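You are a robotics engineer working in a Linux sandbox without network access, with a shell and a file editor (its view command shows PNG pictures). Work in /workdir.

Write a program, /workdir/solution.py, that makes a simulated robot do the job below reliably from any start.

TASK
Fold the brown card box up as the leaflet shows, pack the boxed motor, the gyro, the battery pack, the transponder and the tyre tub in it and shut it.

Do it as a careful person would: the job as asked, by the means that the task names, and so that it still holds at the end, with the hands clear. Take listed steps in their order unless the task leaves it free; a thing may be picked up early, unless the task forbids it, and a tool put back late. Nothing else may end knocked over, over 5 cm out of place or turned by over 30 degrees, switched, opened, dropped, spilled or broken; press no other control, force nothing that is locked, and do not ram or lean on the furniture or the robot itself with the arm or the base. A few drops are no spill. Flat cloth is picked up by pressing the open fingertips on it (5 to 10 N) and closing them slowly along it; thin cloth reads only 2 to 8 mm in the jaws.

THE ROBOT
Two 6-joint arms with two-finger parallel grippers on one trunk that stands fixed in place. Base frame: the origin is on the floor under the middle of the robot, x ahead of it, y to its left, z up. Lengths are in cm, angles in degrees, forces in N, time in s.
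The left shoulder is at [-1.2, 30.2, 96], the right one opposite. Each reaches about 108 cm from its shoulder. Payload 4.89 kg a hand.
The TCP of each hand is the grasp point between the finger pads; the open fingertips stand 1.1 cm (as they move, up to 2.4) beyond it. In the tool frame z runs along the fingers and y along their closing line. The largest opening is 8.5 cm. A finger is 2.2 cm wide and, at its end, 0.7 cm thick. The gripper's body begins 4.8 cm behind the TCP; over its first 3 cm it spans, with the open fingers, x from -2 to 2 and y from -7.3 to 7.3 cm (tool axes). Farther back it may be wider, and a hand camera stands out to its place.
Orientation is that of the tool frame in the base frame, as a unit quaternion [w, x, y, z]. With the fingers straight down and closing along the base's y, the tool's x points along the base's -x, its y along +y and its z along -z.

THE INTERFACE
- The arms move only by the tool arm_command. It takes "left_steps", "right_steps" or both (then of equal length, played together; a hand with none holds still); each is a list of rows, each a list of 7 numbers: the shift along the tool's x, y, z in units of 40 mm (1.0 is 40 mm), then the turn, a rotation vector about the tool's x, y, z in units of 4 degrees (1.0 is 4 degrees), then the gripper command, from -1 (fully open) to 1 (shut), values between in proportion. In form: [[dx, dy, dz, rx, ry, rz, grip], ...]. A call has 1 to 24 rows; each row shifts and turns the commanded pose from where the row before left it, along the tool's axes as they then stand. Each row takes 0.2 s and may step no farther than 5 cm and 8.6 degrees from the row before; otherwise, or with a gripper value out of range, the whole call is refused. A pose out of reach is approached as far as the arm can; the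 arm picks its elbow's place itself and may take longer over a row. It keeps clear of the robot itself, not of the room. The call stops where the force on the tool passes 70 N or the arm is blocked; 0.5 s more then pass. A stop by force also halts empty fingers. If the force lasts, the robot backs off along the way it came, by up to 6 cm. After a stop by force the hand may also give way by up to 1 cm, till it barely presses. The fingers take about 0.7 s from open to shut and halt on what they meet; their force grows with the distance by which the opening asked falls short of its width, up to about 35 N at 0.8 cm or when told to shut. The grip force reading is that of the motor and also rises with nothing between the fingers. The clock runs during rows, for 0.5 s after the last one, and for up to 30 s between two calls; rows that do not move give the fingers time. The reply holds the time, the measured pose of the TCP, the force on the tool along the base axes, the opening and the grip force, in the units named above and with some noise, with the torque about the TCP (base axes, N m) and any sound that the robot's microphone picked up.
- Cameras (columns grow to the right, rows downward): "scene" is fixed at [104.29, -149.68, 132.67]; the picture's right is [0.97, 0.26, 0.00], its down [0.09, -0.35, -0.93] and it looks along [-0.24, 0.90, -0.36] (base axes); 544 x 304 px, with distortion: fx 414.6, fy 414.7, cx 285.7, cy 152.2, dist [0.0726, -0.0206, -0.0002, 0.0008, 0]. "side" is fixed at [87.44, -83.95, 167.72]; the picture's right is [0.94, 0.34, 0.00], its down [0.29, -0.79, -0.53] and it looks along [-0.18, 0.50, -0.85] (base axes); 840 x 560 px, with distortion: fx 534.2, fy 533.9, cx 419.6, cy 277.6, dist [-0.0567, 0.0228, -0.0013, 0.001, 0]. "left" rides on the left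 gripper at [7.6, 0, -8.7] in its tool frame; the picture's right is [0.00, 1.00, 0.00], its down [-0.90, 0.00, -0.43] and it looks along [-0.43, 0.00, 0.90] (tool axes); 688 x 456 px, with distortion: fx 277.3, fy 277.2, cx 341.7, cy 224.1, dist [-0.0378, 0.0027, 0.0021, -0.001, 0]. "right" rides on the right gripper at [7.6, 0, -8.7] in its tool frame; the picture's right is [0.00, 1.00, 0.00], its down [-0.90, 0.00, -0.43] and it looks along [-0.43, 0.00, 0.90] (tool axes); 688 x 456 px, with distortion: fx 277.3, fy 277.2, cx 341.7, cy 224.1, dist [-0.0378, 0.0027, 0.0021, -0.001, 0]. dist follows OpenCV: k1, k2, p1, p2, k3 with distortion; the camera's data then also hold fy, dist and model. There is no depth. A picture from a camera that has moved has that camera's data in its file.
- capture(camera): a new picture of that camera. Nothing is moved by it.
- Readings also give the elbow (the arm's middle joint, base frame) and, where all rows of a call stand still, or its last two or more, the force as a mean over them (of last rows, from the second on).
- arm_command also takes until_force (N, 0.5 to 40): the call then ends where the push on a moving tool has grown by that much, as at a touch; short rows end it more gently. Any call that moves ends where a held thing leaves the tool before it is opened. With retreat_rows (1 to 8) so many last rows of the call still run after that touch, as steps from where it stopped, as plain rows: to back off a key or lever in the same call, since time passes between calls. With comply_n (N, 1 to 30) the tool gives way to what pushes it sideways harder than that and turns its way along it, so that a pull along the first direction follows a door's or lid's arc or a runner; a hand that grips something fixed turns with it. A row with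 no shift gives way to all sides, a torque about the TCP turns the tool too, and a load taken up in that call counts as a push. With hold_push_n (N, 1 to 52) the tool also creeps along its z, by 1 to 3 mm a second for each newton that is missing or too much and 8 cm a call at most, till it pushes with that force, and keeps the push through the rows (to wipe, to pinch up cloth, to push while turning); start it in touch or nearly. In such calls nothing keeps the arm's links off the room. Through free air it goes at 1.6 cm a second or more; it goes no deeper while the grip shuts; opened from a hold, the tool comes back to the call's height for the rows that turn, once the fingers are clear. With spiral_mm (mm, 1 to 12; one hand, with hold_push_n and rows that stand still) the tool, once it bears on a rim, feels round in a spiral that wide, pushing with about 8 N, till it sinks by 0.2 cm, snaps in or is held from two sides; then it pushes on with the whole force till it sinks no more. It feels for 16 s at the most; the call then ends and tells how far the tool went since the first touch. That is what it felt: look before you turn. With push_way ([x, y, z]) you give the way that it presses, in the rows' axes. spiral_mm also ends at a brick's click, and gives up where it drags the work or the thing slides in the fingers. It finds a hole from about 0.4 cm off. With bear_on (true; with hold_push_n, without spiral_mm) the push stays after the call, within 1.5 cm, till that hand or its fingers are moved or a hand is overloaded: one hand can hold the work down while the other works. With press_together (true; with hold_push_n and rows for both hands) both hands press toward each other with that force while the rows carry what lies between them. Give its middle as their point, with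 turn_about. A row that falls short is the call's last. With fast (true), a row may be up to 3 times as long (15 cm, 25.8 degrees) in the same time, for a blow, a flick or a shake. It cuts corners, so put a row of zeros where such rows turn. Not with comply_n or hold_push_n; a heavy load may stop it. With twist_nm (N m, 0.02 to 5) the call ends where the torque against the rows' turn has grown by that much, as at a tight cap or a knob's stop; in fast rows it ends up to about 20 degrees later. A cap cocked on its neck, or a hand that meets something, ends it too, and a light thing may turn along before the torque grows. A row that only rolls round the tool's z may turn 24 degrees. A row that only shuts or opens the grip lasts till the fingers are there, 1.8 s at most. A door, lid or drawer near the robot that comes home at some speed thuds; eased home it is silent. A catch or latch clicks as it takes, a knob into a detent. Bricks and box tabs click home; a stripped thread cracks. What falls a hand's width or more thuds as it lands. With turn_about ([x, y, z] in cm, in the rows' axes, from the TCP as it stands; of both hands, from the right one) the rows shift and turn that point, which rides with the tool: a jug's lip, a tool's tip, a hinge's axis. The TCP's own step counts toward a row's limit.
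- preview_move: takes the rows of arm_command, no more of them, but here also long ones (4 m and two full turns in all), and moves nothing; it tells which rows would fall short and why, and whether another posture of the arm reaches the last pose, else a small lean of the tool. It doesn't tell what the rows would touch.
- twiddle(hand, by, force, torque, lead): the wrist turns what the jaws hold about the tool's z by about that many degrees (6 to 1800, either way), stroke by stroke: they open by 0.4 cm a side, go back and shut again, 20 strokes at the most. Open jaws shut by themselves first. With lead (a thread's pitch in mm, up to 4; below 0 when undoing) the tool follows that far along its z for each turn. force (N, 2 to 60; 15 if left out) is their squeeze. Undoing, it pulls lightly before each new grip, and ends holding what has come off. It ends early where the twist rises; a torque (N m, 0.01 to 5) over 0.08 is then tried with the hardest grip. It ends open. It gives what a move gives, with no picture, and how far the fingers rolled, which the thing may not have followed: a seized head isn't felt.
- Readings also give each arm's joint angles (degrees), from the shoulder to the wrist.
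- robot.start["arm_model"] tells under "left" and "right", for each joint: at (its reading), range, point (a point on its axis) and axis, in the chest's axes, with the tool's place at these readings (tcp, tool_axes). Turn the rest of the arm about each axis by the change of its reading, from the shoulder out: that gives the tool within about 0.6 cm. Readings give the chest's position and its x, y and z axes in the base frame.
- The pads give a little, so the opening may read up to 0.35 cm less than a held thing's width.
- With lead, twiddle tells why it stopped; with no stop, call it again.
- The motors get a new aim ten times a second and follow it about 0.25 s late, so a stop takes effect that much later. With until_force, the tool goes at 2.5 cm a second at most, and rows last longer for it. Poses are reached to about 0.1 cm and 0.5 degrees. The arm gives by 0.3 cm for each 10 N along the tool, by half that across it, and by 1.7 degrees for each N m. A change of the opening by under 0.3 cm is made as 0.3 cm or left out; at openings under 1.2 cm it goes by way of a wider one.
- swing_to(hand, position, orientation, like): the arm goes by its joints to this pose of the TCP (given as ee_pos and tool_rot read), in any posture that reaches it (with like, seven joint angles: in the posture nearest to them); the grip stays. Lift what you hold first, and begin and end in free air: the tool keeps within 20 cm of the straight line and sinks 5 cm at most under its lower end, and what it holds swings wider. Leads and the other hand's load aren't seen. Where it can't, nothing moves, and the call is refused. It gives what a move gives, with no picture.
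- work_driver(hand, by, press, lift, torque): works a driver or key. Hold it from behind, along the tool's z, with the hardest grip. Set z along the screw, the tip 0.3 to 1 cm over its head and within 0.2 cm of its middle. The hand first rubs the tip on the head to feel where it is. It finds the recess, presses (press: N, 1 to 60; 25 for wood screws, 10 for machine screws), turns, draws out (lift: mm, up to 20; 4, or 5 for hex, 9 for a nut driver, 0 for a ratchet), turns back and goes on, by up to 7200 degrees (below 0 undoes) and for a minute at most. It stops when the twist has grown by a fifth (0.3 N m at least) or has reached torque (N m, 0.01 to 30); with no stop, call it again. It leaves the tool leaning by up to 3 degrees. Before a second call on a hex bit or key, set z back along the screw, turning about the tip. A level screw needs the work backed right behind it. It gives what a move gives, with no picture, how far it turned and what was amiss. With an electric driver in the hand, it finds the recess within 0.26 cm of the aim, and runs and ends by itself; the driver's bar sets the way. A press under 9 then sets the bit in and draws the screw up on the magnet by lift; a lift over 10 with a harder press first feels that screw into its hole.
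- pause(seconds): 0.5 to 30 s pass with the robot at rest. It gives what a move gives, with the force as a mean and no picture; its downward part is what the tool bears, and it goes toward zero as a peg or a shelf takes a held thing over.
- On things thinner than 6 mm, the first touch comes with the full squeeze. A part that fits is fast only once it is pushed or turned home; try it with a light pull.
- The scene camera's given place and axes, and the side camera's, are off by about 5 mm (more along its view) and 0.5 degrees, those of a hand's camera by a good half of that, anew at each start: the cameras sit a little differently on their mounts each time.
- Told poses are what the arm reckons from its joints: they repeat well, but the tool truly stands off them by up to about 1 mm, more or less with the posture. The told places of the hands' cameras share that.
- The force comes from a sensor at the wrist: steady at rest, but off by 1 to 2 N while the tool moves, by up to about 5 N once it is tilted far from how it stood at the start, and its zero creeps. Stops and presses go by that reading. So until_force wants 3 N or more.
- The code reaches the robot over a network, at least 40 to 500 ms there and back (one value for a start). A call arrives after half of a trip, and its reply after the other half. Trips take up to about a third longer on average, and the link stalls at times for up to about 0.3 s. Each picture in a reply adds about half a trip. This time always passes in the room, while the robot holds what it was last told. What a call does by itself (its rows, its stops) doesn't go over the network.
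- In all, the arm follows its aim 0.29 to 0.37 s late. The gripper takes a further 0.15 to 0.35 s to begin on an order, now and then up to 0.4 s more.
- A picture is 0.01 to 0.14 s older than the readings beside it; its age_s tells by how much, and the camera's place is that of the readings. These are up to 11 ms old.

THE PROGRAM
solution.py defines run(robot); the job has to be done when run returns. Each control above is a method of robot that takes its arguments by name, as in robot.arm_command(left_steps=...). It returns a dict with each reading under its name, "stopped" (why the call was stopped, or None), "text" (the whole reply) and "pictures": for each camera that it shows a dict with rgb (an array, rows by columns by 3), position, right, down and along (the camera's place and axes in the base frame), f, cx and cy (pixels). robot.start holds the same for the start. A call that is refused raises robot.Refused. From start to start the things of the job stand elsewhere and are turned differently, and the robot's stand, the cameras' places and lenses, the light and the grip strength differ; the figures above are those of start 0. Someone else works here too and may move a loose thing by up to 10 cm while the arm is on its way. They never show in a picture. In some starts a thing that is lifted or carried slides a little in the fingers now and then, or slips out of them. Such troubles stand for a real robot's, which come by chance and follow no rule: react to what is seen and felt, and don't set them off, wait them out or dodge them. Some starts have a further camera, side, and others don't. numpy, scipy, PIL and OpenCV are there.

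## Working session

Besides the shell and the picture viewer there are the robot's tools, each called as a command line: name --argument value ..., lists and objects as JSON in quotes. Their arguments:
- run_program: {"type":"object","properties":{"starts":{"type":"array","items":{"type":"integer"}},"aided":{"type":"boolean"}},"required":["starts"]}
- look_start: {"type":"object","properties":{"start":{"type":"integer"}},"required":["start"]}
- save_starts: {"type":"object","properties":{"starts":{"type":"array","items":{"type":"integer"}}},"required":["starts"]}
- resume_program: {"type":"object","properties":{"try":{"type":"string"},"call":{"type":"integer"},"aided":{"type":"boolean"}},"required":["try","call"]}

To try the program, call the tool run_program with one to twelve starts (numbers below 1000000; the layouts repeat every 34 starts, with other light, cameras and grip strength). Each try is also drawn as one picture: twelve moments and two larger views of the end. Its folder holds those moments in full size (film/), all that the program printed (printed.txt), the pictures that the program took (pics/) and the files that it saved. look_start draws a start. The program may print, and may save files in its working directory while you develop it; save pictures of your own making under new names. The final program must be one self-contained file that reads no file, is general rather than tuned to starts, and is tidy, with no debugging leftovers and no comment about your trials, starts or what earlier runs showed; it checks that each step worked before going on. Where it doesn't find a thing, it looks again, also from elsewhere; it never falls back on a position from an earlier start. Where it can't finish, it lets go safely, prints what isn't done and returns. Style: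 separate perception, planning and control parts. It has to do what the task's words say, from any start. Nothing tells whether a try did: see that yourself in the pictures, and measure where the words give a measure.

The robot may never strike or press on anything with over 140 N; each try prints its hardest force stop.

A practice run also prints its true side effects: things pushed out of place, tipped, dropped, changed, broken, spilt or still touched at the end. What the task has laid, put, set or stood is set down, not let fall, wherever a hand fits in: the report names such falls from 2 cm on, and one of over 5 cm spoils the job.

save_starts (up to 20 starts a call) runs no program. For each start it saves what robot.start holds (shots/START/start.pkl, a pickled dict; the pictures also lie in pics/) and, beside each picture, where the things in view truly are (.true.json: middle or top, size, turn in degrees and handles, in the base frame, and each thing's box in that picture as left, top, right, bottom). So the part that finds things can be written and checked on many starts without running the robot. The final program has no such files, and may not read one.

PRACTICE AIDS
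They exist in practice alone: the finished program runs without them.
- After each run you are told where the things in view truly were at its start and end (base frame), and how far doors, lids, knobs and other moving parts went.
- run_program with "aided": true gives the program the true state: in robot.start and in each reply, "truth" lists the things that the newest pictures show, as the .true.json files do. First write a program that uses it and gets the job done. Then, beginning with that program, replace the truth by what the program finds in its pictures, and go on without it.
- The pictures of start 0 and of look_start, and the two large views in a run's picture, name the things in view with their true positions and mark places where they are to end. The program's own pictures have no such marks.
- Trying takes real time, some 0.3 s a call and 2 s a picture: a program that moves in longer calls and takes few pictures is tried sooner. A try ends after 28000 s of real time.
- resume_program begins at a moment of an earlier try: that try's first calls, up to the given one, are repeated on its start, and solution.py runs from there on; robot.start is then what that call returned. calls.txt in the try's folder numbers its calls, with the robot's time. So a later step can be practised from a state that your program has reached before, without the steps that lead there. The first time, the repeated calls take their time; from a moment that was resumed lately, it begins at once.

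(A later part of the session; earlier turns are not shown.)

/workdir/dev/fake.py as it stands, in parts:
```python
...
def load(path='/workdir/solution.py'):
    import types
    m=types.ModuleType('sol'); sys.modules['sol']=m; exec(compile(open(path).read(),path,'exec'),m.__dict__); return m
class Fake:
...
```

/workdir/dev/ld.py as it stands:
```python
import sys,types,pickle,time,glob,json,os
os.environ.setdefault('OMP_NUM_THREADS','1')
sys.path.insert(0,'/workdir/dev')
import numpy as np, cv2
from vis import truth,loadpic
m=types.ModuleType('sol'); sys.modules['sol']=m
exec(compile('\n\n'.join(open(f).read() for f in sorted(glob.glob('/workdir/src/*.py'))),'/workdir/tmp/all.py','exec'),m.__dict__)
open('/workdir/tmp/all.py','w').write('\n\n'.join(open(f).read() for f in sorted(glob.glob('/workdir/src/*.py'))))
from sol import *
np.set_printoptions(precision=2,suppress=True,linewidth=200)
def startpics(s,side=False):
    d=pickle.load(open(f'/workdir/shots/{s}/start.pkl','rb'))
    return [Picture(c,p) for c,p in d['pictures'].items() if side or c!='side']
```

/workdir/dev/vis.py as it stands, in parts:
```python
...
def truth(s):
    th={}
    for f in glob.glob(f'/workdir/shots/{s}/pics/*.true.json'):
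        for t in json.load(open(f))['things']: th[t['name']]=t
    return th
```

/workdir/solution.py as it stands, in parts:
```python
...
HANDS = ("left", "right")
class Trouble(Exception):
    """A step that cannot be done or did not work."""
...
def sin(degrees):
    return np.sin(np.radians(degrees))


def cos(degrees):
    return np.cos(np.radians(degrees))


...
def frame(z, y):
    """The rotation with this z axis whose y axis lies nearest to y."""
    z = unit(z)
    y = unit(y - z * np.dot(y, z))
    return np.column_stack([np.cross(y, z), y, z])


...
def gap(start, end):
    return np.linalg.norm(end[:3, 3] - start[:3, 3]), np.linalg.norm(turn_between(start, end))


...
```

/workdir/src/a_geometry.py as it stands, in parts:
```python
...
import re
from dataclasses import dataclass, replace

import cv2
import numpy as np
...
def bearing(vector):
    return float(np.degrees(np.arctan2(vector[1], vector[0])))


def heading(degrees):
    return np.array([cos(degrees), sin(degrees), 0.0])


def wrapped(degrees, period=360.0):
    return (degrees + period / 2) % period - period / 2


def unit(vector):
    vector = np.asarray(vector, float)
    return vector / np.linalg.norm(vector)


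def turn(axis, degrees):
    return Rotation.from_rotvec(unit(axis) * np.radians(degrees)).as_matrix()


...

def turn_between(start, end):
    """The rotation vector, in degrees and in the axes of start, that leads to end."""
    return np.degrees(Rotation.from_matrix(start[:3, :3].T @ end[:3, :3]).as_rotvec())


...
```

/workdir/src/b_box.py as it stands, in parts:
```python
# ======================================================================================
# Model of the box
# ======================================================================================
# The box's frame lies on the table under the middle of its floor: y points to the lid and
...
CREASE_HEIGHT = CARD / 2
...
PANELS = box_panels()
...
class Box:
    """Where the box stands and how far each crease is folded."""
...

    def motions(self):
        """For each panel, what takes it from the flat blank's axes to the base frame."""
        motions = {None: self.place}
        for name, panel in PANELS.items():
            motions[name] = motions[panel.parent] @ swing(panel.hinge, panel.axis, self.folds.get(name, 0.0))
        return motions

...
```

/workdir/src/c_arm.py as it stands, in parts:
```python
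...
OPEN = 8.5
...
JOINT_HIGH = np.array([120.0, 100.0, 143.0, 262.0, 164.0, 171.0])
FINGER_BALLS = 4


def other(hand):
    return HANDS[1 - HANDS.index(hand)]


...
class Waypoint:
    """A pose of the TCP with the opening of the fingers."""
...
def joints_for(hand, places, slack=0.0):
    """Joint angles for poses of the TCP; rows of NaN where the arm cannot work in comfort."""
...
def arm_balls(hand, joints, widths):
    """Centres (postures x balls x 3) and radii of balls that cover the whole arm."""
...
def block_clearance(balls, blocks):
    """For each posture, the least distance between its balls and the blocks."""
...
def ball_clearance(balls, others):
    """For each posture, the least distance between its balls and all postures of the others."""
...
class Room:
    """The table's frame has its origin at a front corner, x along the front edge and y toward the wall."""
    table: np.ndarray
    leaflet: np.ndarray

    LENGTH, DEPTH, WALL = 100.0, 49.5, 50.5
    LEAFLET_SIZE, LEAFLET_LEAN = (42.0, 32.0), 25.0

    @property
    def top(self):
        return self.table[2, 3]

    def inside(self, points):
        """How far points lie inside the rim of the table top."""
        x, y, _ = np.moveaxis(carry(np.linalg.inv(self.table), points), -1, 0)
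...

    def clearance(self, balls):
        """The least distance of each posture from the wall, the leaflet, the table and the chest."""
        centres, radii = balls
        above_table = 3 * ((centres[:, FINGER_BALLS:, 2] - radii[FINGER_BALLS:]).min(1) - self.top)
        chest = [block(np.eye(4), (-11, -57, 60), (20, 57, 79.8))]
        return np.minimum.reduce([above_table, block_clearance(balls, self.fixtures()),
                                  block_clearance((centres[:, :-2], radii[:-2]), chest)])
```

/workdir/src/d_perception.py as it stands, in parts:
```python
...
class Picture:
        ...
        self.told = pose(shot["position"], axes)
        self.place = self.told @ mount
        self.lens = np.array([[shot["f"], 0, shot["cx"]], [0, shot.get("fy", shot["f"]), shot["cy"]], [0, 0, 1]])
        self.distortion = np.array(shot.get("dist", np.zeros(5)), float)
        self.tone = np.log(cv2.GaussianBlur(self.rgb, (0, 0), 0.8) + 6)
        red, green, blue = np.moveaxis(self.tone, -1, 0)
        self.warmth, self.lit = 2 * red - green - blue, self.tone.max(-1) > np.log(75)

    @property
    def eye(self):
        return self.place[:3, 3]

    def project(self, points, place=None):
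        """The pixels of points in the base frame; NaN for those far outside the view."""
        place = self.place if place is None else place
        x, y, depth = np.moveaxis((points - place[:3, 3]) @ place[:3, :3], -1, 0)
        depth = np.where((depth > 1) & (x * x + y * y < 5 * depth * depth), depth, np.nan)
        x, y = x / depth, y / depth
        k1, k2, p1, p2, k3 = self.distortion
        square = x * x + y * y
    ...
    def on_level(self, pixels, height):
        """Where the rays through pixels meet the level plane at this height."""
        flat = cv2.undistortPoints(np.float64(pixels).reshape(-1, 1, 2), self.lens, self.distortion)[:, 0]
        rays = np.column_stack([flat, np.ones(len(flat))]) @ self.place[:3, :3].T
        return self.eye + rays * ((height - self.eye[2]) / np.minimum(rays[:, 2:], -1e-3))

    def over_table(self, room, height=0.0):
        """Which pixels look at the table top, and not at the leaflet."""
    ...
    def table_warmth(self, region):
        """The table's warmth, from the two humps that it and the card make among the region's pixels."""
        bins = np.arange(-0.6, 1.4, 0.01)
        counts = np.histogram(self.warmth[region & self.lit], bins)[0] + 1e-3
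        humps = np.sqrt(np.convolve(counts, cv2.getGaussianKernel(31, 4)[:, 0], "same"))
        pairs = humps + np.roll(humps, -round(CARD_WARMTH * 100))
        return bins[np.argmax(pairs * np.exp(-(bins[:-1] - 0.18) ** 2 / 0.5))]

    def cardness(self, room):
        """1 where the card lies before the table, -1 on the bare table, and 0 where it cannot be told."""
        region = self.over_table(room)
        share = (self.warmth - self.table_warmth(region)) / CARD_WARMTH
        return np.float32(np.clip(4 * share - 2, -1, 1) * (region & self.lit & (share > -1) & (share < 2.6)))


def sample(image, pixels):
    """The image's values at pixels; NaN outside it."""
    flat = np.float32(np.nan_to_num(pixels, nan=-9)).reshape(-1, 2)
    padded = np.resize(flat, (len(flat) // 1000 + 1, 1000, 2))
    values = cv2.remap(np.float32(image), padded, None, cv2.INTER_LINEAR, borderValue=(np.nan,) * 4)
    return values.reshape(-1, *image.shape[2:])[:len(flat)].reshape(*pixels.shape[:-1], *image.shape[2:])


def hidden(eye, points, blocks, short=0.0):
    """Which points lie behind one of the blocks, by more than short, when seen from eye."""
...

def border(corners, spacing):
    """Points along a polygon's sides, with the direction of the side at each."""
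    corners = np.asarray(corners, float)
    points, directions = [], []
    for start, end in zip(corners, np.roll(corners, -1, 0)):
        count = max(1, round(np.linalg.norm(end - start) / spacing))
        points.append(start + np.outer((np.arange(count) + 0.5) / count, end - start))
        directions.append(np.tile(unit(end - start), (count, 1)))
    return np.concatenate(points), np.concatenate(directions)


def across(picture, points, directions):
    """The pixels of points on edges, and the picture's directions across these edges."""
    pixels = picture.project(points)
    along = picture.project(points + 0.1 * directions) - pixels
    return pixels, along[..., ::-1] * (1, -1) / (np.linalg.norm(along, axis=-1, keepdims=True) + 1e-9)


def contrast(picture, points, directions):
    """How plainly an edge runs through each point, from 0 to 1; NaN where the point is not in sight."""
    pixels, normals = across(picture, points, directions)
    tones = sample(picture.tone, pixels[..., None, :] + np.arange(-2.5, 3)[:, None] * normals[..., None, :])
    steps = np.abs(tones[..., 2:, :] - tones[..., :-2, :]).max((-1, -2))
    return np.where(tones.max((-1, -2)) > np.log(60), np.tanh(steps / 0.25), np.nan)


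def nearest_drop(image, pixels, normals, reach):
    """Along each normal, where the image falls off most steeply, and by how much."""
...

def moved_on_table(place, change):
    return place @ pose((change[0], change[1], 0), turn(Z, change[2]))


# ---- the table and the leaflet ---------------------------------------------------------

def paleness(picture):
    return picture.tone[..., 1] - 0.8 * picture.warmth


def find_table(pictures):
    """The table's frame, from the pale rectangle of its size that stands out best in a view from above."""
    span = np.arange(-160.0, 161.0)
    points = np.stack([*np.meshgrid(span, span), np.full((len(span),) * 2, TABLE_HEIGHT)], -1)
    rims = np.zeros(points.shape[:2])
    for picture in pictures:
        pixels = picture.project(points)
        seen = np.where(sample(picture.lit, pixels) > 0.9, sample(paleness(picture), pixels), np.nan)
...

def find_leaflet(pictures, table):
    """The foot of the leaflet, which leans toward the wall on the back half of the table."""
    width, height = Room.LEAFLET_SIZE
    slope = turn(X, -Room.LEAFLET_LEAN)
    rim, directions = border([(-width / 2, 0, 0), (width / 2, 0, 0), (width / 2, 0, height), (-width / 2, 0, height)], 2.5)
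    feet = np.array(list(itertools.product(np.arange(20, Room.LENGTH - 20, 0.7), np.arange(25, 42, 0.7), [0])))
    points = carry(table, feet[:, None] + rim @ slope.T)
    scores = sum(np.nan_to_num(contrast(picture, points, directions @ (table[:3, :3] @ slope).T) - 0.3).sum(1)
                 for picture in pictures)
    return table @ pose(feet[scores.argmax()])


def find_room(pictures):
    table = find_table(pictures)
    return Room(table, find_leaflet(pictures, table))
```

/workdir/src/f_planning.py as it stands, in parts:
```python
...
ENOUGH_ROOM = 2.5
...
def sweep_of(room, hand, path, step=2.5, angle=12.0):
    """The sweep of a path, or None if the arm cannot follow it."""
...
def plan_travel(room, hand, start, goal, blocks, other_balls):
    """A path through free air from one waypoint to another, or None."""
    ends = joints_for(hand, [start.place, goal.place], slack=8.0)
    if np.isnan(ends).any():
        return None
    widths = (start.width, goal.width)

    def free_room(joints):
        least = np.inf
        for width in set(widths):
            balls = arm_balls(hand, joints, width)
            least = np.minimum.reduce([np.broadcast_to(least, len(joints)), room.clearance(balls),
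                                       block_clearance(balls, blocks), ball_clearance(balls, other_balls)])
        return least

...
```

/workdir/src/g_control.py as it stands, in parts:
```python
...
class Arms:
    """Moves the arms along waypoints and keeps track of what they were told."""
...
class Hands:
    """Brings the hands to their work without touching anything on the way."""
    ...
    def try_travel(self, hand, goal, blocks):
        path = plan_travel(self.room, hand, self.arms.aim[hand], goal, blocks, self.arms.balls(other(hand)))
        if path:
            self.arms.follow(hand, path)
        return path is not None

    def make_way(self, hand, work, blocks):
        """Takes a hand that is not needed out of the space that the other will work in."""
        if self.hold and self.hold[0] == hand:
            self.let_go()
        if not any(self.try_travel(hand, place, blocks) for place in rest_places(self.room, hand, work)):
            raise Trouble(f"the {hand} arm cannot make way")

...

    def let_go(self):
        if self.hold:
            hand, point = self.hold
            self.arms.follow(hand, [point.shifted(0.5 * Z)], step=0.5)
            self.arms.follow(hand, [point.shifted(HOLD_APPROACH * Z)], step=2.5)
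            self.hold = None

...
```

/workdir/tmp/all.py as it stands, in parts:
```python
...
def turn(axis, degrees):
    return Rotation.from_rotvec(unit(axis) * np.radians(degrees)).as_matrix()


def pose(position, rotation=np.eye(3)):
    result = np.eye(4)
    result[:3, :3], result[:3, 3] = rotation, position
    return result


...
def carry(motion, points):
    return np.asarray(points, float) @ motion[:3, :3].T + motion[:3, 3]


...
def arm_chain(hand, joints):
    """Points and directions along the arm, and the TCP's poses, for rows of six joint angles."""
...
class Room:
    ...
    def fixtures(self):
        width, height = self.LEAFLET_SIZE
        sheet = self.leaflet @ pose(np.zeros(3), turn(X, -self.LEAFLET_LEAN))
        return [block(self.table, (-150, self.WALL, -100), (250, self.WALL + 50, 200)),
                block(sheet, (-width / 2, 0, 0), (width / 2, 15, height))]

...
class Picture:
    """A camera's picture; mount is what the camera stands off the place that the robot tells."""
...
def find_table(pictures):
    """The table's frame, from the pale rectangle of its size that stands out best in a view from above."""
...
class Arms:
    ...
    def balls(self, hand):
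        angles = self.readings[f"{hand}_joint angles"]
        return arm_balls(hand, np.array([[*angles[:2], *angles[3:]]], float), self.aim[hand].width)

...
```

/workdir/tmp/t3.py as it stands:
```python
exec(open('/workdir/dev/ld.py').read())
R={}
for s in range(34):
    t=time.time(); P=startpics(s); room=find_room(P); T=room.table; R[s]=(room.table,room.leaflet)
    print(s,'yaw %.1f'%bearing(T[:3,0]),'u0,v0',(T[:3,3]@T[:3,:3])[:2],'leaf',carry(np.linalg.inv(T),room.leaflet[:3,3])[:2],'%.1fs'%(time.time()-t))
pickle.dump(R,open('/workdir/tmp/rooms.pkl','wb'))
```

```bash
cd /workdir; python - <<'E'
p='/workdir/src/c_arm.py'; s=open(p).read()
s=s.replace("LEAFLET_SIZE, LEAFLET_LEAN = (42.0, 32.0), 25.0","LEAFLET_SIZE, LEAFLET_LEAN = (42.0, 30.4), 18.0")
s=s.replace("LENGTH, DEPTH, WALL = 100.0, 49.5, 50.5","LENGTH, DEPTH, WALL = 100.0, 50.0, 50.2")
open(p,'w').write(s)
p='/workdir/src/d_perception.py'; s=open(p).read()
a=s.index('def find_leaflet'); b=s.index('def find_room')
s=s[:a]+'''def find_leaflet(pictures, table):
    """The foot of the leaflet: a white sheet that leans toward the wall on the back half of the table."""
    width, height = Room.LEAFLET_SIZE
    rim, directions = border([(-width / 2, 0, 0), (width / 2, 0, 0), (width / 2, 0, height), (-width / 2, 0, height)], 2.0)
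    margin = np.cross(directions, -Y)
    sheet = np.stack([rim - 0.6 * margin, rim + 1.2 * margin]) @ turn(X, -Room.LEAFLET_LEAN).T
    whiteness = [np.where(picture.lit, picture.tone[..., 2], np.nan) for picture in pictures]

    def scores(points):
        pairs = [sample(image, picture.project(points)) for picture, image in zip(pictures, whiteness)]
        return sum(np.nan_to_num(np.tanh((pair[:, 0] - pair[:, 1]) / 0.15)).sum(1) for pair in pairs)

    foot = table @ pose((Room.LENGTH / 2, 0.68 * Room.DEPTH, 0))
    for spans, steps in (((26, 7, 9), (1.3, 1.0, 3.0)), ((1.5, 1.5, 3), (0.5, 0.3, 1.0))):
        foot = best_place(foot, sheet, scores, spans, steps)
    return foot


'''+s[b:]
s=s.replace('''

# ---- the table and the leaflet''','''

def best_place(place, points, scores, spans, steps):
    """Of the places on a grid of shifts and turns about place, that where the points score best."""
    along, aside, angles = (np.linspace(-span, span, 1 + 2 * round(span / step)) for span, step in zip(spans, steps))
    shifts = np.array(list(itertools.product(along, aside, [0])))
    best = (-np.inf, None)
    for angle in angles:
        found = scores(carry(place, shifts.reshape(-1, *[1] * (points.ndim - 1), 3) + points @ turn(Z, angle).T))
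        if found.max() > best[0]:
            best = (found.max(), (*shifts[found.argmax(), :2], angle))
    return moved_on_table(place, best[1])


# ---- the table and the leaflet''')
open(p,'w').write(s)
E
sed -i "s/,'%.1fs'%(time.time()-t))/,'%.1f'%wrapped(bearing(room.leaflet[:3,0])-bearing(T[:3,0])),'abs',(room.leaflet[:3,3]@T[:3,:3])[:2],'%.1fs'%(time.time()-t))/" tmp/t3.py; python tmp/t3.py
```

```text
0 yaw -45.2 u0,v0 [20.62 15.5 ] leaf [53.9 33. ] -1.0 abs [74.52 48.5 ] 0.4s
1 yaw -45.3 u0,v0 [19.8  25.65] leaf [48.7 35.3] 1.0 abs [68.5  60.95] 0.4s
2 yaw -44.9 u0,v0 [20.24 15.13] leaf [48.7 36. ] 0.0 abs [68.94 51.13] 0.4s
3 yaw -45.2 u0,v0 [20.21 24.78] leaf [52.26 29.54] -4.0 abs [72.47 54.32] 0.4s
4 yaw -0.1 u0,v0 [27.95 14.99] leaf [48.38 30.65] -3.0 abs [76.33 45.63] 0.4s
5 yaw -44.8 u0,v0 [20.51 14.62] leaf [49.67 35.35] -1.0 abs [70.18 49.97] 0.4s
6 yaw -44.9 u0,v0 [20.   15.03] leaf [51.78 31.33] 5.0 abs [71.78 46.35] 0.4s
7 yaw -44.8 u0,v0 [21.01 15.36] leaf [48.4 35.4] 0.0 abs [69.41 50.76] 0.4s
8 yaw -45.0 u0,v0 [20.42 14.84] leaf [52.58 30.3 ] 4.0 abs [73.   45.14] 0.5s
9 yaw -45.1 u0,v0 [20.18 24.95] leaf [43.79 40.25] 2.0 abs [63.96 65.19] 0.6s
10 yaw -45.0 u0,v0 [20.27 15.01] leaf [49.98 35.7 ] -3.0 abs [70.26 50.71] 0.6s
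11 yaw 0.2 u0,v0 [19.11 14.07] leaf [50.8 35.7] -1.0 abs [69.91 49.77] 0.6s
12 yaw -45.0 u0,v0 [19.72 14.88] leaf [50.5 34. ] 0.0 abs [70.22 48.88] 0.5s
13 yaw -45.1 u0,v0 [19.83 14.18] leaf [56.98 29.67] -4.0 abs [76.81 43.85] 0.4s
14 yaw -44.9 u0,v0 [20.07 14.93] leaf [50.48 33.67] -3.0 abs [70.56 48.6 ] 0.4s
15 yaw -44.9 u0,v0 [19.86 14.72] leaf [48.23 35.37] 1.0 abs [68.09 50.09] 0.4s
16 yaw -45.2 u0,v0 [20.03 25.33] leaf [49.98 32.7 ] -2.0 abs [70.02 58.03] 0.4s
17 yaw -44.9 u0,v0 [19.71 15.01] leaf [50.54 30.22] -8.0 abs [70.25 45.23] 0.4s
18 yaw -44.9 u0,v0 [20.17 14.88] leaf [54.4  29.97] -2.0 abs [74.57 44.85] 0.4s
19 yaw -44.9 u0,v0 [20.05 14.64] leaf [53.38 28.73] -4.0 abs [73.43 43.36] 0.5s
20 yaw -46.0 u0,v0 [15.3  13.87] leaf [56.77 35.81] -3.0 abs [72.07 49.68] 0.5s
21 yaw -44.5 u0,v0 [19.72 14.67] leaf [51.01 34.25] -1.0 abs [70.73 48.92] 0.4s
22 yaw -45.2 u0,v0 [19.68 15.34] leaf [50.8 31. ] -2.0 abs [70.48 46.34] 0.5s
23 yaw -45.1 u0,v0 [20.41 19.7 ] leaf [46.41 29.84] 6.0 abs [66.82 49.55] 0.4s
24 yaw -45.2 u0,v0 [19.49 15.46] leaf [48.18 36.27] 2.0 abs [67.68 51.73] 0.4s
25 yaw -45.2 u0,v0 [19.75  9.43] leaf [53.1 34. ] 0.0 abs [72.85 43.43] 0.4s
26 yaw 0.2 u0,v0 [20.43 20.3 ] leaf [48.7 32. ] 9.0 abs [69.13 52.3 ] 0.4s
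27 yaw -45.3 u0,v0 [19.8  14.96] leaf [52.36 31.51] 6.0 abs [72.16 46.47] 0.4s
28 yaw -0.1 u0,v0 [21.05 15.53] leaf [48.7 33. ] 2.0 abs [69.75 48.53] 0.4s
29 yaw -45.2 u0,v0 [20.32 15.16] leaf [45.91 31.84] 4.0 abs [66.23 47.  ] 0.4s
30 yaw -45.2 u0,v0 [19.84 15.11] leaf [50.02 33.3 ] -2.0 abs [69.85 48.41] 0.4s
31 yaw -44.9 u0,v0 [20.11 14.96] leaf [50.77 33.75] -5.0 abs [70.88 48.71] 0.5s
32 yaw -45.2 u0,v0 [19.97 15.01] leaf [52.1  31.03] -3.0 abs [72.08 46.03] 0.5s
33 yaw -44.9 u0,v0 [19.71 14.31] leaf [49.2 36.4] -2.0 abs [68.91 50.71] 0.5s
```

```bash
cd /workdir; python - <<'E'
p='/workdir/src/a_geometry.py'; s=open(p).read()
s=s.replace("    return Rotation.from_rotvec(unit(axis) * np.radians(degrees)).as_matrix()","    return cv2.Rodrigues(unit(axis) * np.radians(degrees))[0]")
s=s.replace('''def turn_between(''','''def moved_on_table(place, change):
    """The place shifted along its own x and y, and turned about the upright."""
    return place @ pose((change[0], change[1], 0), turn(Z, change[2]))


def border(corners, spacing):
    """Points along a polygon's sides, with the direction of the side at each."""
    corners = np.asarray(corners, float)
    points, directions = [], []
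    for start, end in zip(corners, np.roll(corners, -1, 0)):
        count = max(1, round(np.linalg.norm(end - start) / spacing))
        points.append(start + np.outer((np.arange(count) + 0.5) / count, end - start))
        directions.append(np.tile(unit(end - start), (count, 1)))
    return np.concatenate(points), np.concatenate(directions)


def turn_between(''')
s=s.replace("from dataclasses import dataclass, replace\n","from dataclasses import dataclass\nfrom functools import cached_property\n")
open(p,'w').write(s)

p='/workdir/src/b_box.py'; s=open(p).read()
s=s.replace("# Model of the box\n","# Model of the box and of the parts\n")
s=s.replace('''    @property
    def axis(self):
        return np.cross(self.outward, Z)
''','''    @cached_property
    def axis(self):
        return np.cross(self.outward, Z)

    @cached_property
    def rim(self):
        """Points along the outline, halfway through the card, with the outline's direction at each."""
        return border([(x, y, CREASE_HEIGHT) for x, y in self.outline], 0.6)

    @cached_property
    def dots(self):
        """Points spread over the panel."""
        corners = np.float32(self.outline)
        spans = [np.linspace(low + 0.3, high - 0.3, 2 + int((high - low) / 3.5))
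                 for low, high in zip(corners.min(0), corners.max(0))]
        return np.array([(x, y, CREASE_HEIGHT) for x, y in itertools.product(*spans)
                         if cv2.pointPolygonTest(corners, (float(x), float(y)), True) > 0.2])
''')
s=s.replace('''    def motions(self):''','''    def at(self, place):
        return Box(place, self.folds)

    def dots(self):
        motions = self.motions()
        return np.concatenate([carry(motions[name], panel.dots) for name, panel in PANELS.items()])

    def motions(self):''')
s+='''

@dataclass(frozen=True)
class Part:
    """A thing to pack: its length, width and height, and the hue and least saturation of its colour."""
    name: str
    size: tuple
    hue: float
    saturation: float
    is_round: bool = False

    @cached_property
    def corners(self):
        if self.is_round:
            foot = [self.size[0] / 2 * heading(angle) for angle in range(0, 360, 20)]
        else:
            foot = [np.multiply(self.size, (x, y, 0)) / 2 for x in (-1, 1) for y in (-1, 1)]
        return np.concatenate([foot, foot + self.size[2] * Z])

    def block(self, place):
        return block(place, self.corners.min(0), self.corners.max(0))


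PARTS = (Part("boxed motor", (4.8, 3.0, 2.4), 197, 0.3), Part("gyro", (4.2, 3.2, 2.0), 17, 0.5),
         Part("battery pack", (5.0, 2.6, 2.5), 145, 0.25), Part("transponder", (4.6, 2.8, 2.0), 262, 0.22),
         Part("tyre tub", (4.4, 4.4, 2.3), 46, 0.5, is_round=True))
'''
open(p,'w').write(s)

p='/workdir/src/d_perception.py'; s=open(p).read()
a=s.index('def border('); b=s.index('def across('); s=s[:a]+s[b:]
a=s.index('def moved_on_table('); b=s.index('def best_place('); s=s[:a]+s[b:]
s+='''

# ---- the box ---------------------------------------------------------------------------

def card_scores(pictures, images):
    """Scores rows of points by how many of them are seen on card rather than on the bare table."""
    def scores(points):
        return sum(np.nan_to_num(sample(image, picture.project(points))).sum(-1) for picture, image in zip(pictures, images))
    return scores


def outline_marks(picture, cardness, box, reach):
    """Points of the box that stand out against the table, with the pixels at which the picture shows them."""
    motions, covered, rims = box.motions(), np.zeros(cardness.shape, np.uint8), []
    for name, panel in PANELS.items():
        points, directions = panel.rim
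        faces = carry(motions[name], np.stack([points - CREASE_HEIGHT * Z, points + CREASE_HEIGHT * Z]))
        pixels, normals = across(picture, faces, directions @ motions[name][:3, :3].T)
        rims.append((faces, pixels, normals[0]))
        known = pixels[np.isfinite(pixels).all(-1)]
        if len(known):
            cv2.fillConvexPoly(covered, cv2.convexHull(np.int32(16 * known)), 1, shift=4)
    faces, pixels, normals = (np.concatenate(column, -2) for column in zip(*rims))
    normals *= np.sign(sample(covered, pixels.mean(0) - 5 * normals) - sample(covered, pixels.mean(0) + 5 * normals))[:, None]
    outer = np.int64(((pixels[1] - pixels[0]) * normals).sum(1) > 0), np.arange(len(normals))
    points, pixels = faces[outer], pixels[outer]
    found, _ = nearest_drop(picture.warmth, pixels, normals, reach)
    fine = ((sample(covered, pixels + 2 * normals) < 0.5) & (sample(cardness, found + 3.5 * normals) < -0.5)
            & (sample(cardness, found - 4 * normals) > 0.5))
    return carry(np.linalg.inv(box.place), points[fine]), found[fine], normals[fine]


def fit_box(pictures, images, box, mounts=None):
    """Moves the box till its outline lies on the pictures'; returns it and how many points bear it out.

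    With mounts, a dict by camera, the cameras' own errors are fitted too, and written into it.
    """
    cameras = sorted({picture.camera for picture in pictures}) if mounts is not None else []
    spread = np.array([1.0, 1.0, 2.0, 1.0] + [0.3] * 6 * len(cameras))
    change, start = np.zeros(len(spread)), box.place

    def mounts_after(change):
        return {camera: pose(error[:3], Rotation.from_rotvec(error[3:], degrees=True).as_matrix())
                for camera, error in zip(cameras, change[4:].reshape(-1, 6))}

    def misfit(change):
        place, errors, parts = moved_on_table(start, change), mounts_after(change), [change / spread / 2]
        for picture, (points, found, normals) in zip(pictures, marks):
            pixels = picture.project(carry(place, points), picture.told @ errors[picture.camera] if cameras else None)
            parts.append((((pixels - found) * normals).sum(1) + change[3]) / (1 + 0.7 * points[:, 2]))
        return np.nan_to_num(np.concatenate(parts))

    for reach in (12, 5, 3):
        marks = [outline_marks(picture, image, box, reach) for picture, image in zip(pictures, images)]
        fit = least_squares(misfit, change, loss="cauchy", f_scale=reach / 3)
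        change, box = fit.x, box.at(moved_on_table(start, fit.x))
        if cameras:
            mounts.update(mounts_after(change))
            for picture in pictures:
                picture.place = picture.told @ mounts[picture.camera]
    return box, int((np.abs(fit.fun[len(change):]) < 1.5).sum())


def box_is_seen(pictures, images, box):
    """Whether the pictures show card, and hardly any bare table, where the box is taken to be."""
    seen = np.concatenate([sample(image, picture.project(box.dots())) for picture, image in zip(pictures, images)])
    return (seen > 0.5).sum() > max(20, 12 * (seen < -0.5).sum())


def track_box(pictures, room, box):
    """The box as the pictures show it near its last place, or None if it is not there."""
    images = [picture.cardness(room) for picture in pictures]
    box, support = fit_box(pictures, images, box)
    return box if support > 12 and box_is_seen(pictures, images, box) else None


def find_box(pictures, room, folds):
    """The box with these folds, wherever it is on the table, or None."""
    images = [picture.cardness(room) for picture in pictures]
    scores, dots = card_scores(pictures, images), Box(np.eye(4), folds).dots()
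    middle = (dots.min(0) + dots.max(0)) / 2 * (1, 1, 0)
    place = best_place(room.table @ pose((Room.LENGTH / 2, 0.38 * Room.DEPTH, 0)), dots[::2] - middle, scores,
                       (42, 18, 180), (3, 3, 10))
    fits = []
    for angle in (0, 180):
        near = best_place(moved_on_table(place, (0, 0, angle)), dots - middle, scores, (4, 4, 10), (0.8, 0.8, 2))
        fits.append(fit_box(pictures, images, Box(near @ pose(-middle), folds)))
    box, support = max(fits, key=lambda fit: fit[1])
    return box if support > 40 and box_is_seen(pictures, images, box) else None


def fold_scores(pictures, box, name, angles):
    """For each angle of the crease, how plainly the panel's free edges show where they would then be."""
    panel = PANELS[name]
    points, directions = panel.rim
    free = (points - panel.hinge) @ panel.outward > 1.0
    scores = []
    for angle in angles:
        folded = box.folded({name: angle})
        motion, blocks = folded.motions()[name], folded.blocks(without=(name,))
        edge, along = carry(motion, points[free]), directions[free] @ motion[:3, :3].T
        seen = [np.where(hidden(picture.eye, edge, blocks, 0.8), np.nan, contrast(picture, edge, along))
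                for picture in pictures]
        scores.append(np.nansum(np.array(seen) - 0.45) / free.sum())
    return np.array(scores)


# ---- the parts -------------------------------------------------------------------------

def colour_blobs(picture, room, part):
    """The pixels of each patch of the part's colour over the table."""
    region = picture.over_table(room, part.size[2] / 2)
    plain = region & picture.lit & (np.abs(picture.warmth - picture.table_warmth(region)) < 0.08)
    if plain.sum() < 200:
        return []
    white = np.median(picture.rgb[plain], 0) / (1.0, 0.99, 0.9)
    hue, saturation, value = cv2.split(cv2.cvtColor(np.float32(np.exp(picture.tone) / white), cv2.COLOR_RGB2HSV))
    tolerance = 8 if part.hue < 60 else 24
    mask = region & (np.abs(hue - part.hue) < tolerance) & (saturation > part.saturation) & (value > 0.2)
    count, labels = cv2.connectedComponents(cv2.dilate(np.uint8(mask), np.ones((5, 5))))
    blobs = [np.argwhere(mask & (labels == label))[:, ::-1] for label in range(1, min(count, 200))]
    return [blob for blob in blobs if len(blob) > 12]


def find_part(picture, room, part):
    """The place of the part's foot and how badly its shape fits there (cm), or None."""
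    ways = np.array([heading(angle)[:2] for angle in range(0, 360, 15)])
    best = (None, np.inf)
    for blob in sorted(colour_blobs(picture, room, part), key=len)[-4:]:
        extent = (blob @ ways.T).max(0) + 0.5
        middle = picture.on_level(blob.mean(0), room.top + part.size[2] / 2)[0]
        scale = np.dot(middle - picture.eye, picture.place[:3, 2]) / picture.lens[0, 0]
        start = pose((*middle[:2], room.top))

        def misfit(change):
            pixels = picture.project(carry(moved_on_table(start, change), part.corners))
            return np.nan_to_num((pixels @ ways.T).max(0) - extent, nan=99) * scale

        for angle in (0, 45, 90, 135):
            fit = least_squares(misfit, (0, 0, angle), x_scale=(1, 1, 20), max_nfev=20)
            error = np.sqrt(np.mean(fit.fun ** 2)) - 0.7 * scale
            if error < best[1]:
                best = (moved_on_table(start, fit.x), error)
    return best if best[1] < 0.7 else None
'''
open(p,'w').write(s)
E
cat > tmp/t6.py <<'E'
exec(open('/workdir/dev/ld.py').read())
D={1:10,3:10,9:10,16:10,23:5,26:5}
def trueroom(s):
    T=pose(74*Z,turn(Z,0 if s in(4,11,26,28) else -45))@pose([20,15+D.get(s,0),0]); return Room(T,T@pose([50,35.3,0]))
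if __name__=='__main__' or 1:
 for s in range(34):
    t0=time.time(); P=startpics(s); room=trueroom(s); t=truth(s); b=t['brown card box']
    box=find_box([p for p in P if p.camera!='scene'],room,{})
    o=f"{s} box "+(f"{box.place[:2,3]-b['centre'][:2]} {wrapped(bearing(box.place[:3,0])-b['yaw']):.1f}" if box else 'None')+f' {time.time()-t0:.1f}s'
    for part in PARTS:
        o+=' |'
        for p in P:
            r=find_part(p,room,part)
            if r: o+=f" {p.camera[0]}{np.linalg.norm(r[0][:2,3]-t[part.name]['centre'][:2]):.1f}/{r[1]:.1f}"
    print(o,flush=True)
E
python tmp/t6.py
```

```text
0 box [0.23 0.02] -0.5 0.8s | s1.9/0.2 r36.5/0.5 | s2.8/0.7 | | s3.4/0.4 l0.8/0.2 | s2.9/0.4 r0.4/0.6 l0.3/0.1
1 box [-0.77  0.19] 0.2 0.7s | s1.1/0.3 r0.8/0.2 | r1.6/0.6 | s0.9/0.3 r1.1/0.3 | r1.0/0.0 | s1.4/0.4 l0.7/0.6
2 box [0.19 0.2 ] 0.3 0.8s | s0.6/0.2 r1.5/0.1 l0.2/0.3 | r1.3/0.2 l1.1/0.6 | s0.9/0.3 r1.8/0.3 | l0.3/0.4 | s1.2/0.3 l0.2/0.3
3 box [-0.14 -0.36] -0.3 0.5s | s1.0/0.2 r1.0/0.3 l0.9/0.1 | s1.7/0.2 | s1.8/0.4 | s3.6/0.3 r0.7/0.2 l0.4/0.3 | s3.0/0.2 r0.4/0.2
4 box [-0.11  0.35] -1.0 0.5s | s2.8/0.1 l0.5/0.2 | | s3.7/0.6 | s6.2/0.5 | s6.6/0.3 l0.1/0.1
5 box [ 0.02 -0.25] 0.3 0.5s | s0.2/0.2 r0.4/0.4 l0.8/0.2 | s1.5/0.4 | s1.0/0.3 | s2.4/0.3 r0.5/0.2 l0.3/0.3 | s2.0/0.3 r1.0/0.7
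6 box [0.5  0.08] -0.1 0.5s | s0.8/0.2 r0.8/0.3 l0.8/0.3 | | s0.8/0.2 | s1.4/0.4 r0.5/0.2 | s0.7/0.3 r0.5/0.1 l0.5/0.4
7 box [0.03 0.15] 0.1 0.5s | s0.3/0.1 r0.3/0.3 l0.9/0.2 | | s0.2/0.3 | l0.8/0.4 | s1.2/0.3
8 box [-0.14 -0.22] -0.2 0.5s | s0.7/0.2 r0.2/0.1 l0.4/0.3 | s0.3/0.3 | s0.7/0.4 | s2.7/0.7 l0.2/0.5 | s2.7/0.4 r0.3/0.1 l0.1/0.3
9 box [ 0.1  -0.35] -0.2 0.5s | s0.8/0.1 r0.4/0.3 | s0.6/0.2 | s0.3/0.1 r0.9/0.6 | s2.6/0.1 l0.2/0.3 | s1.6/0.2 r0.2/0.4 l0.5/0.7
10 box [0.06 0.01] 0.1 0.5s | s1.1/0.2 r1.2/0.2 | s1.0/0.2 | s1.2/0.3 | s1.6/0.3 r0.7/0.2 l0.6/0.4 | s2.3/0.3 l0.8/0.6
11 box [-0.47 -0.54] 0.1 0.6s | s0.4/0.2 r1.3/0.4 l0.7/0.1 | s0.9/0.5 | s0.2/0.3 l0.5/0.6 | s0.7/0.3 l1.1/0.3 | s0.7/0.2 l0.8/0.3
12 box [-0.01  0.06] -0.1 0.5s | s1.0/0.2 | s1.3/0.3 r0.3/0.2 l0.9/0.6 | r0.5/0.3 | s3.3/0.5 l0.1/0.3 | s2.4/0.4 l0.8/0.4
13 box [-0.2  -0.14] 0.4 0.5s | s1.2/0.2 r0.3/0.2 | s1.3/0.6 | s0.8/0.3 | s4.2/0.4 l1.3/0.5 | s3.8/0.3
14 box None 0.7s | s1.4/0.2 l0.4/0.3 | l1.0/0.6 | s1.6/0.3 | s1.1/0.2 r1.2/0.7 l0.5/0.5 | s0.7/0.3
15 box [ 0.29 -0.03] 0.1 0.6s | s1.3/0.2 l1.5/0.2 | | | r0.4/0.3 l0.7/0.7 | s1.8/0.3 r1.0/0.7
16 box [ 0.26 -0.04] 0.1 0.6s | s1.0/0.2 r0.3/0.0 l1.0/0.3 | r0.3/0.2 | s1.3/0.4 | s1.2/0.6 | s1.0/0.4
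17 box [-0.04 -0.17] -0.1 0.6s | s1.4/0.1 r0.5/0.2 | s2.5/0.7 r0.2/0.3 l2.9/0.4 | s2.9/0.5 | s2.9/0.4 r0.4/0.2 | s2.7/0.3 r0.4/0.2 l0.8/0.2
18 box [-0.15  0.02] 0.2 0.5s | r0.4/0.3 | l1.0/0.6 | s0.8/0.4 | l0.3/0.4 | s5.1/0.4
19 box [ 0.   -0.04] 0.6 0.5s | s2.0/0.1 r29.3/0.5 | r0.6/0.5 | s1.2/0.2 | s2.9/0.4 r0.5/0.3 | s3.2/0.4 r0.9/0.6 l0.7/0.5
20 box [-0.15  0.47] 0.5 0.5s | s1.5/0.0 r1.0/0.0 | | s1.6/0.7 | s2.5/0.3 | s2.1/0.2 r0.4/0.5 l1.2/0.5
21 box [0.19 0.44] 0.5 0.4s | s0.7/0.1 | s0.7/0.2 | s0.7/0.4 r1.0/0.4 | s2.3/0.4 r0.6/0.1 | s2.1/0.3 r0.2/0.4 l0.8/0.4
22 box [-0.42  0.11] -0.1 0.5s | s2.6/0.1 | s2.0/0.2 r0.9/0.4 l0.6/0.3 | s2.3/0.2 | s2.8/0.3 r0.5/0.2 l0.1/0.3 | s3.5/0.2 r1.1/0.5
23 box [ 0.07 -0.5 ] -0.2 0.5s | s0.4/0.3 r0.6/0.2 | r0.5/0.3 | | s0.2/0.3 l0.7/0.2 | s1.0/0.5
24 box [-0.12  0.35] -0.3 0.5s | s1.4/0.1 | s0.6/0.4 | s0.9/0.3 r0.7/0.5 | s2.9/0.4 l0.8/0.4 | s2.1/0.2 r2.1/0.3
25 box [0.1  0.09] 0.5 0.5s | s0.7/0.2 r0.0/0.2 | r0.3/0.3 | s1.0/0.5 | s0.7/0.6 | s0.8/0.5
26 box [-0.1   0.19] 0.6 0.5s | s2.2/0.1 r0.3/0.2 | | | s3.3/0.3 | s2.3/0.2 r0.1/0.1 l0.5/0.4
27 box [-0.28 -0.24] -0.3 0.5s | s0.8/0.1 r0.4/0.5 | r0.5/0.2 | s1.3/0.5 r1.2/0.2 | s2.8/0.3 l0.3/0.3 | s2.1/0.2
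28 box [0.06 0.16] 0.4 0.5s | s1.9/0.6 r0.7/0.1 l0.3/0.2 | s1.8/0.2 | | s1.5/0.3 r0.5/0.3 l0.4/0.2 | s1.2/0.2 l0.7/0.4
29 box [ 0.03 -0.33] 0.0 0.5s | s2.1/0.7 r0.5/0.3 | r0.8/0.6 | | s2.0/0.3 r0.2/0.3 l0.8/0.3 | s0.5/0.3 r0.5/0.3 l0.2/0.4
30 box [ 0.33 -0.16] -0.1 0.5s | s0.7/0.1 r1.0/0.2 l0.8/0.2 | s1.2/0.5 | r1.0/0.4 | s1.5/0.4 | s0.5/0.3 r0.3/0.2
31 box [-0.14  0.02] -0.2 0.5s | s1.3/0.3 r0.3/0.3 | | | s0.5/0.6 l0.4/0.2 | s1.3/0.7
32 box [-0.14 -0.17] -0.4 0.6s | s1.1/0.2 r0.5/0.1 l1.1/0.2 | r1.1/0.6 | | r0.7/0.2 l0.2/0.2 | s3.2/0.4 r0.5/0.2
33 box [-0.24 -0.35] -0.2 0.5s | s0.6/0.1 r0.5/0.2 l1.0/0.3 | s1.0/0.4 | s1.0/0.4 | s2.2/0.4 l0.3/0.2 | s2.0/0.4 l0.7/0.2
```

```bash
cd /workdir; python - <<'E'
p='/workdir/src/c_arm.py'; s=open(p).read()
s=s.replace('''    def clearance(self, balls):''','''    def slab(self):
        return block(self.table, (0, 0, -4), (self.LENGTH, self.DEPTH, 0))

    def clearance(self, balls):''')
s=s.replace("FINGER_BALLS = 4\n","FINGER_BALLS = 4\nCAMERA_PLACE, CLEAR_SIGHT = np.array([7.6, 0.0, -8.7]), 11.5\n")
open(p,'w').write(s)
p='/workdir/src/f_planning.py'; s=open(p).read()
s=s.replace("""    widths = (start.width, goal.width)
""","""    widths, blocks = (start.width, goal.width), [*blocks, room.slab()]
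""")
s+='''

def view_places(room, hand, start, target, distance, blocks, wide=None):
    """Poses from which the hand's camera sees the target past its fingers, with their costs, the best first.

    wide is the direction that the long side of the picture should have, if any.
    """
    leans = [(0, 0), *itertools.product((15, 30, 45), range(0, 360, 45))]
    places, costs = [], []
    for (lean, way), roll in itertools.product(leans, range(0, 360, 30)):
        sight = -Z * cos(lean) - heading(way) * sin(lean)
        rotation = frame(sight, heading(roll)) @ turn(Y, CLEAR_SIGHT)
        places.append(pose(target - distance * sight - rotation @ CAMERA_PLACE, rotation))
        costs.append(lean / 20 + (0 if wide is None else 4 * (1 - np.dot(wide, rotation[:, 1]) ** 2)))
    joints = joints_for(hand, places, slack=-4.0)
    fine = np.flatnonzero(np.isfinite(joints[:, 0]))
    if not len(fine):
        return []
    balls = arm_balls(hand, joints[fine], OPEN)
    fine = fine[np.minimum(room.clearance(balls), block_clearance(balls, blocks)) > 2 * ENOUGH_ROOM]
    costs = np.array(costs) + np.array([gap(start.place, place)[1] for place in places]) / 150
    return [(costs[index], hand, Waypoint(places[index], start.width)) for index in fine[np.argsort(costs[fine])]]


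def sight_balls(view, target):
    """Balls that cover what a camera at this pose needs free to see the target."""
    eye = carry(view.place, CAMERA_PLACE)
    return np.linspace(eye, target, 6)[None], np.linspace(6, 20, 6)
'''
open(p,'w').write(s)
p='/workdir/src/g_control.py'; s=open(p).read()
s=s.replace('''    def let_go(self):''','''    def go_to_view(self, views, target, blocks):
        """Takes one of the views of the target, with the other hand out of sight; returns the hand that did."""
        self.let_go()
        for _, hand, view in views[:6]:
            sight = sight_balls(view, target)
            if ball_clearance(self.arms.balls(other(hand)), sight).min() < 0:
                body = sweep_of(self.room, hand, [view]).balls
                self.make_way(other(hand), (np.hstack([body[0], sight[0]]), np.hstack([body[1], sight[1]])), blocks)
            if self.try_travel(hand, view, blocks):
                return hand
        raise Trouble("there is no place to look from")

    def let_go(self):''')
open(p,'w').write(s)
E
cat > dev/mk.sh <<'E'
#!/bin/bash
cd /workdir; python - "$@" <<'P'
import sys,glob
open('solution.py','w').write('\n\n'.join(open(f).read() for f in sorted(glob.glob('src/*.py'))+sys.argv[1:]))
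P
E
cat > dev/e8.py <<'E'
def run(robot):
    import json
    arms=Arms(robot); T={}
    P=[Picture(c,p) for c,p in robot.start['pictures'].items() if c!='side']
    table=find_table(P); room=Room(table,table@pose((50,30,0))); hands=Hands(arms,room)
    tr={t['name']:t for t in robot.start['truth']}
    low=[block(table,(0,0,0),(100,50,8))]
    def look(target,dist,wide=None,hs=HANDS):
        views=sorted(sum((view_places(room,h,arms.aim[h],target,dist,low,wide) for h in hs),[]),key=lambda v:v[0])
        h=hands.go_to_view(views,target,low); arms.look(h); print(h,round(views[0][0],2))
    for x in(25,72): look(carry(table,(x,22,0)),52,table[:3,0])
    for n in('gyro','battery pack','boxed motor','transponder','tyre tub'):
        if n in tr:
            try: look(np.array(tr[n]['centre']),26)
            except Trouble as e: print(n,e)
E
dev/mk.sh dev/e8.py; cat > tmp/t7.py <<'E'
import sys; sys.path.insert(0,'/workdir/dev')
from fake import *
from vis import truth
m=load()
for s in range(34):
    f=Fake(m,s); f.start['truth']=list(truth(s).values()); t=time.time(); print('--',s)
    try: m.run(f)
    except m.Trouble as e: print('TROUBLE',e)
    print('sim',round(f.t),'calls',f.calls,'cpu',round(time.time()-t,1))
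E
python tmp/t7.py | tr '\n' ' ' | sed 's/-- /\n/g' | sed 's/right/R/g;s/left/L/g'
```

```text
0 TROUBLE the L arm cannot make way sim 0 calls 0 cpu 0.6 
1 L 0.69 R 1.82 R 0.1 R 0.85 R 0.1 R 0.0 R 0.0 sim 21 calls 7 cpu 1.1 
2 R 0.48 R 1.22 R 0.41 R 0.2 R 0.0 R 0.0 R 0.0 sim 25 calls 8 cpu 1.0 
3 L 1.08 R 1.82 R 0.96 R 0.75 R 0.1 L 0.0 L 0.0 sim 22 calls 7 cpu 1.1 
4 L 0.6 L 1.12 L 0.95 battery pack there is no place to look from L 0.1 R 0.21 R 0.0 sim 26 calls 7 cpu 1.3 
5 R 0.49 R 1.21 R 1.76 R 0.1 R 0.0 L 0.08 R 0.2 sim 37 calls 10 cpu 1.0 
6 TROUBLE the L arm cannot make way sim 0 calls 0 cpu 0.5 
7 R 0.49 R 1.25 R 0.42 R 1.56 R 0.1 R 0.2 R 0.0 sim 37 calls 9 cpu 0.9 
8 R 0.48 R 1.22 R 0.41 R 0.85 R 0.1 R 0.0 R 0.0 sim 29 calls 9 cpu 0.8 
9 L 1.07 R 1.82 R 0.1 R 0.4 R 0.97 L 0.0 L 0.0 sim 38 calls 10 cpu 0.9 
10 R 0.48 R 1.22 R 1.15 R 0.1 R 0.2 R 0.0 R 0.0 sim 26 calls 8 cpu 0.9 
11 R 0.6 TROUBLE there is no place to look from sim 8 calls 2 cpu 2.6 
12 TROUBLE the L arm cannot make way sim 0 calls 0 cpu 0.4 
13 TROUBLE the L arm cannot make way sim 0 calls 0 cpu 0.4 
14 TROUBLE the L arm cannot make way sim 0 calls 0 cpu 0.4 
15 TROUBLE the L arm cannot make way sim 0 calls 0 cpu 0.4 
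16 L 1.08 R 1.82 R 0.22 R 0.0 R 0.0 L 0.0 L 0.0 sim 22 calls 8 cpu 0.9 
17 TROUBLE the L arm cannot make way sim 0 calls 0 cpu 0.4 
18 TROUBLE the L arm cannot make way sim 0 calls 0 cpu 0.4 
19 TROUBLE the L arm cannot make way sim 0 calls 0 cpu 0.5 
20 TROUBLE the L arm cannot make way sim 0 calls 0 cpu 0.6 
21 TROUBLE the L arm cannot make way sim 0 calls 0 cpu 0.6 
22 TROUBLE the L arm cannot make way sim 0 calls 0 cpu 0.6 
23 R 1.08 R 1.11 R 0.1 R 0.85 R 0.1 R 0.0 R 0.0 sim 29 calls 9 cpu 1.2 
24 TROUBLE the L arm cannot make way sim 0 calls 0 cpu 0.6 
25 R 1.08 R 0.46 R 0.0 R 0.0 R 0.0 L 0.1 L 0.0 sim 25 calls 8 cpu 1.3 
26 L 0.6 L 0.98 L 0.89 battery pack there is no place to look from L 0.8 R 0.97 R 0.1 sim 38 calls 11 cpu 1.3 
27 TROUBLE the L arm cannot make way sim 0 calls 0 cpu 0.6 
28 L 0.6 L 0.98 gyro there is no place to look from L 0.4 L 0.85 R 0.08 R 0.2 sim 19 calls 6 cpu 1.2 
29 R 0.47 R 1.23 R 0.61 battery pack there is no place to look from R 0.6 R 0.2 R 0.0 sim 36 calls 9 cpu 1.0 
30 TROUBLE the L arm cannot make way sim 0 calls 0 cpu 0.4 
31 TROUBLE the L arm cannot make way sim 0 calls 0 cpu 0.5 
32 TROUBLE the L arm cannot make way sim 0 calls 0 cpu 0.5 
33 TROUBLE the L arm cannot make way sim 0 calls 0 cpu 0.5 
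```

```bash
cd /workdir; cat > tmp/t8.py <<'E'
exec(open('/workdir/dev/ld.py').read())
src=open('/workdir/tmp/t6.py').read(); exec(src[src.index('D={'):src.index('if __name__')])
for s in (0,6,12,13,11,20,4):
    d=pickle.load(open(f'/workdir/shots/{s}/start.pkl','rb')); room=trueroom(s)
    class R: start=d
    arms=Arms(R)
    for h in HANDS:
        b=arms.balls(h)
        print(s,h,d[h+'_joint angles'],joints_for(h,[arms.place(h)],8).round(0),'wall',block_clearance(b,room.fixtures()[:1]),'leaf',block_clearance(b,room.fixtures()[1:]),room.clearance(b),ball_clearance(b,arms.balls(other(h))))
room=trueroom(0); 
joints = np.array([(swivel, lift, elbow, lift + elbow, 90, 0) for swivel in range(-70, 50, 10) for lift, elbow in ((-25, 120), (-15, 105), (0, 90), (-25, 105), (-35, 125))], float)
print(room.clearance(arm_balls('left',joints,OPEN)).reshape(-1,5).round(0).T)
print(arm_chain('left',joints)[-1][35:40,:3,3])
E
python tmp/t8.py
```

```text
0 left [31.5, 27.3, 0.0, 81.1, 108.3, 90.0, 31.5] [[ 32.  27.  81. 108.  90.  32.]] wall [11.29] leaf [18.16] [10.] [30.69]
0 right [-30.2, -12.1, 0.0, 118.1, 106.0, 89.6, -30.0] [[-30. -12. 118. 106.  89. -30.]] wall [61.26] leaf [54.01] [10.] [30.69]
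6 left [21.3, 12.9, 0.0, 85.1, 98.0, 90.0, 21.3] [[21. 13. 85. 98. 90. 21.]] wall [5.25] leaf [20.17] [5.25] [32.58]
6 right [-15.4, -13.9, 0.0, 121.6, 107.7, 89.9, -15.5] [[-15. -14. 122. 108.  90. -15.]] wall [54.25] leaf [46.9] [10.] [32.58]
12 left [25.3, 17.6, 0.0, 81.0, 98.6, 90.0, 25.3] [[25. 18. 81. 99. 90. 25.]] wall [7.21] leaf [19.26] [7.21] [39.11]
12 right [-25.1, 7.8, 0.0, 96.8, 104.6, 90.0, -25.1] [[-25.   8.  97. 105.  90. -25.]] wall [53.39] leaf [46.97] [10.] [39.11]
13 left [28.4, 21.7, 0.0, 80.1, 101.8, 90.0, 28.3] [[ 28.  22.  80. 102.  90.  28.]] wall [9.11] leaf [18.48] [9.11] [33.32]
13 right [-22.2, 9.5, 0.0, 104.0, 113.5, 90.0, -22.2] [[-22.  10. 104. 113.  90. -22.]] wall [51.39] leaf [43.23] [10.] [33.32]
11 left [-24.3, -18.9, 0.0, 116.9, 98.0, 89.8, -24.3] [[-24. -19. 117.  98.  90. -24.]] wall [6.31] leaf [11.07] [6.31] [29.87]
11 right [28.6, 28.6, 0.0, 76.8, 105.3, 90.0, 28.8] [[ 29.  29.  77. 105.  90.  29.]] wall [54.53] leaf [46.4] [10.] [29.87]
20 left [22.6, 29.8, 0.0, 75.0, 104.8, 90.0, 22.6] [[ 23.  30.  75. 105.  90.  23.]] wall [2.16] leaf [8.26] [2.16] [39.44]
20 right [-29.6, 2.3, 0.0, 111.1, 113.4, 90.1, -29.8] [[-30.   2. 111. 113.  90. -30.]] wall [58.74] leaf [50.41] [10.] [39.44]
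4 left [-37.9, -25.6, 0.0, 127.1, 101.5, 90.0, -37.9] [[-38. -26. 127. 102.  90. -38.]] wall [4.61] leaf [10.18] [4.61] [32.27]
4 right [25.5, 17.4, 0.0, 78.8, 96.3, 89.9, 25.5] [[26. 17. 79. 96. 90. 26.]] wall [60.2] leaf [54.72] [10.] [32.27]
[[-4. -4. -4. -3. -2.  2.  7. 10. 10. 10. 10. 10.]
 [-4. -4. -4. -4. -4. -3.  1.  5.  9. 10. 10. 10.]
 [-4. -5. -5. -5. -5. -4. -4. -3.  2.  8. 10. 10.]
 [-4. -4. -4. -3. -2.  3.  8. 10. 10. 10. 10. 10.]
 [-3. -3. -2.  1.  4.  8. 10. 10. 10. 10. 10. 10.]]
[[ 37.09  28.65 106.89]
 [ 44.2   28.65 112.84]
 [ 55.2   28.65 114.29]
 [ 36.64  28.65 117.12]
 [ 30.82  28.65 106.6 ]]
```

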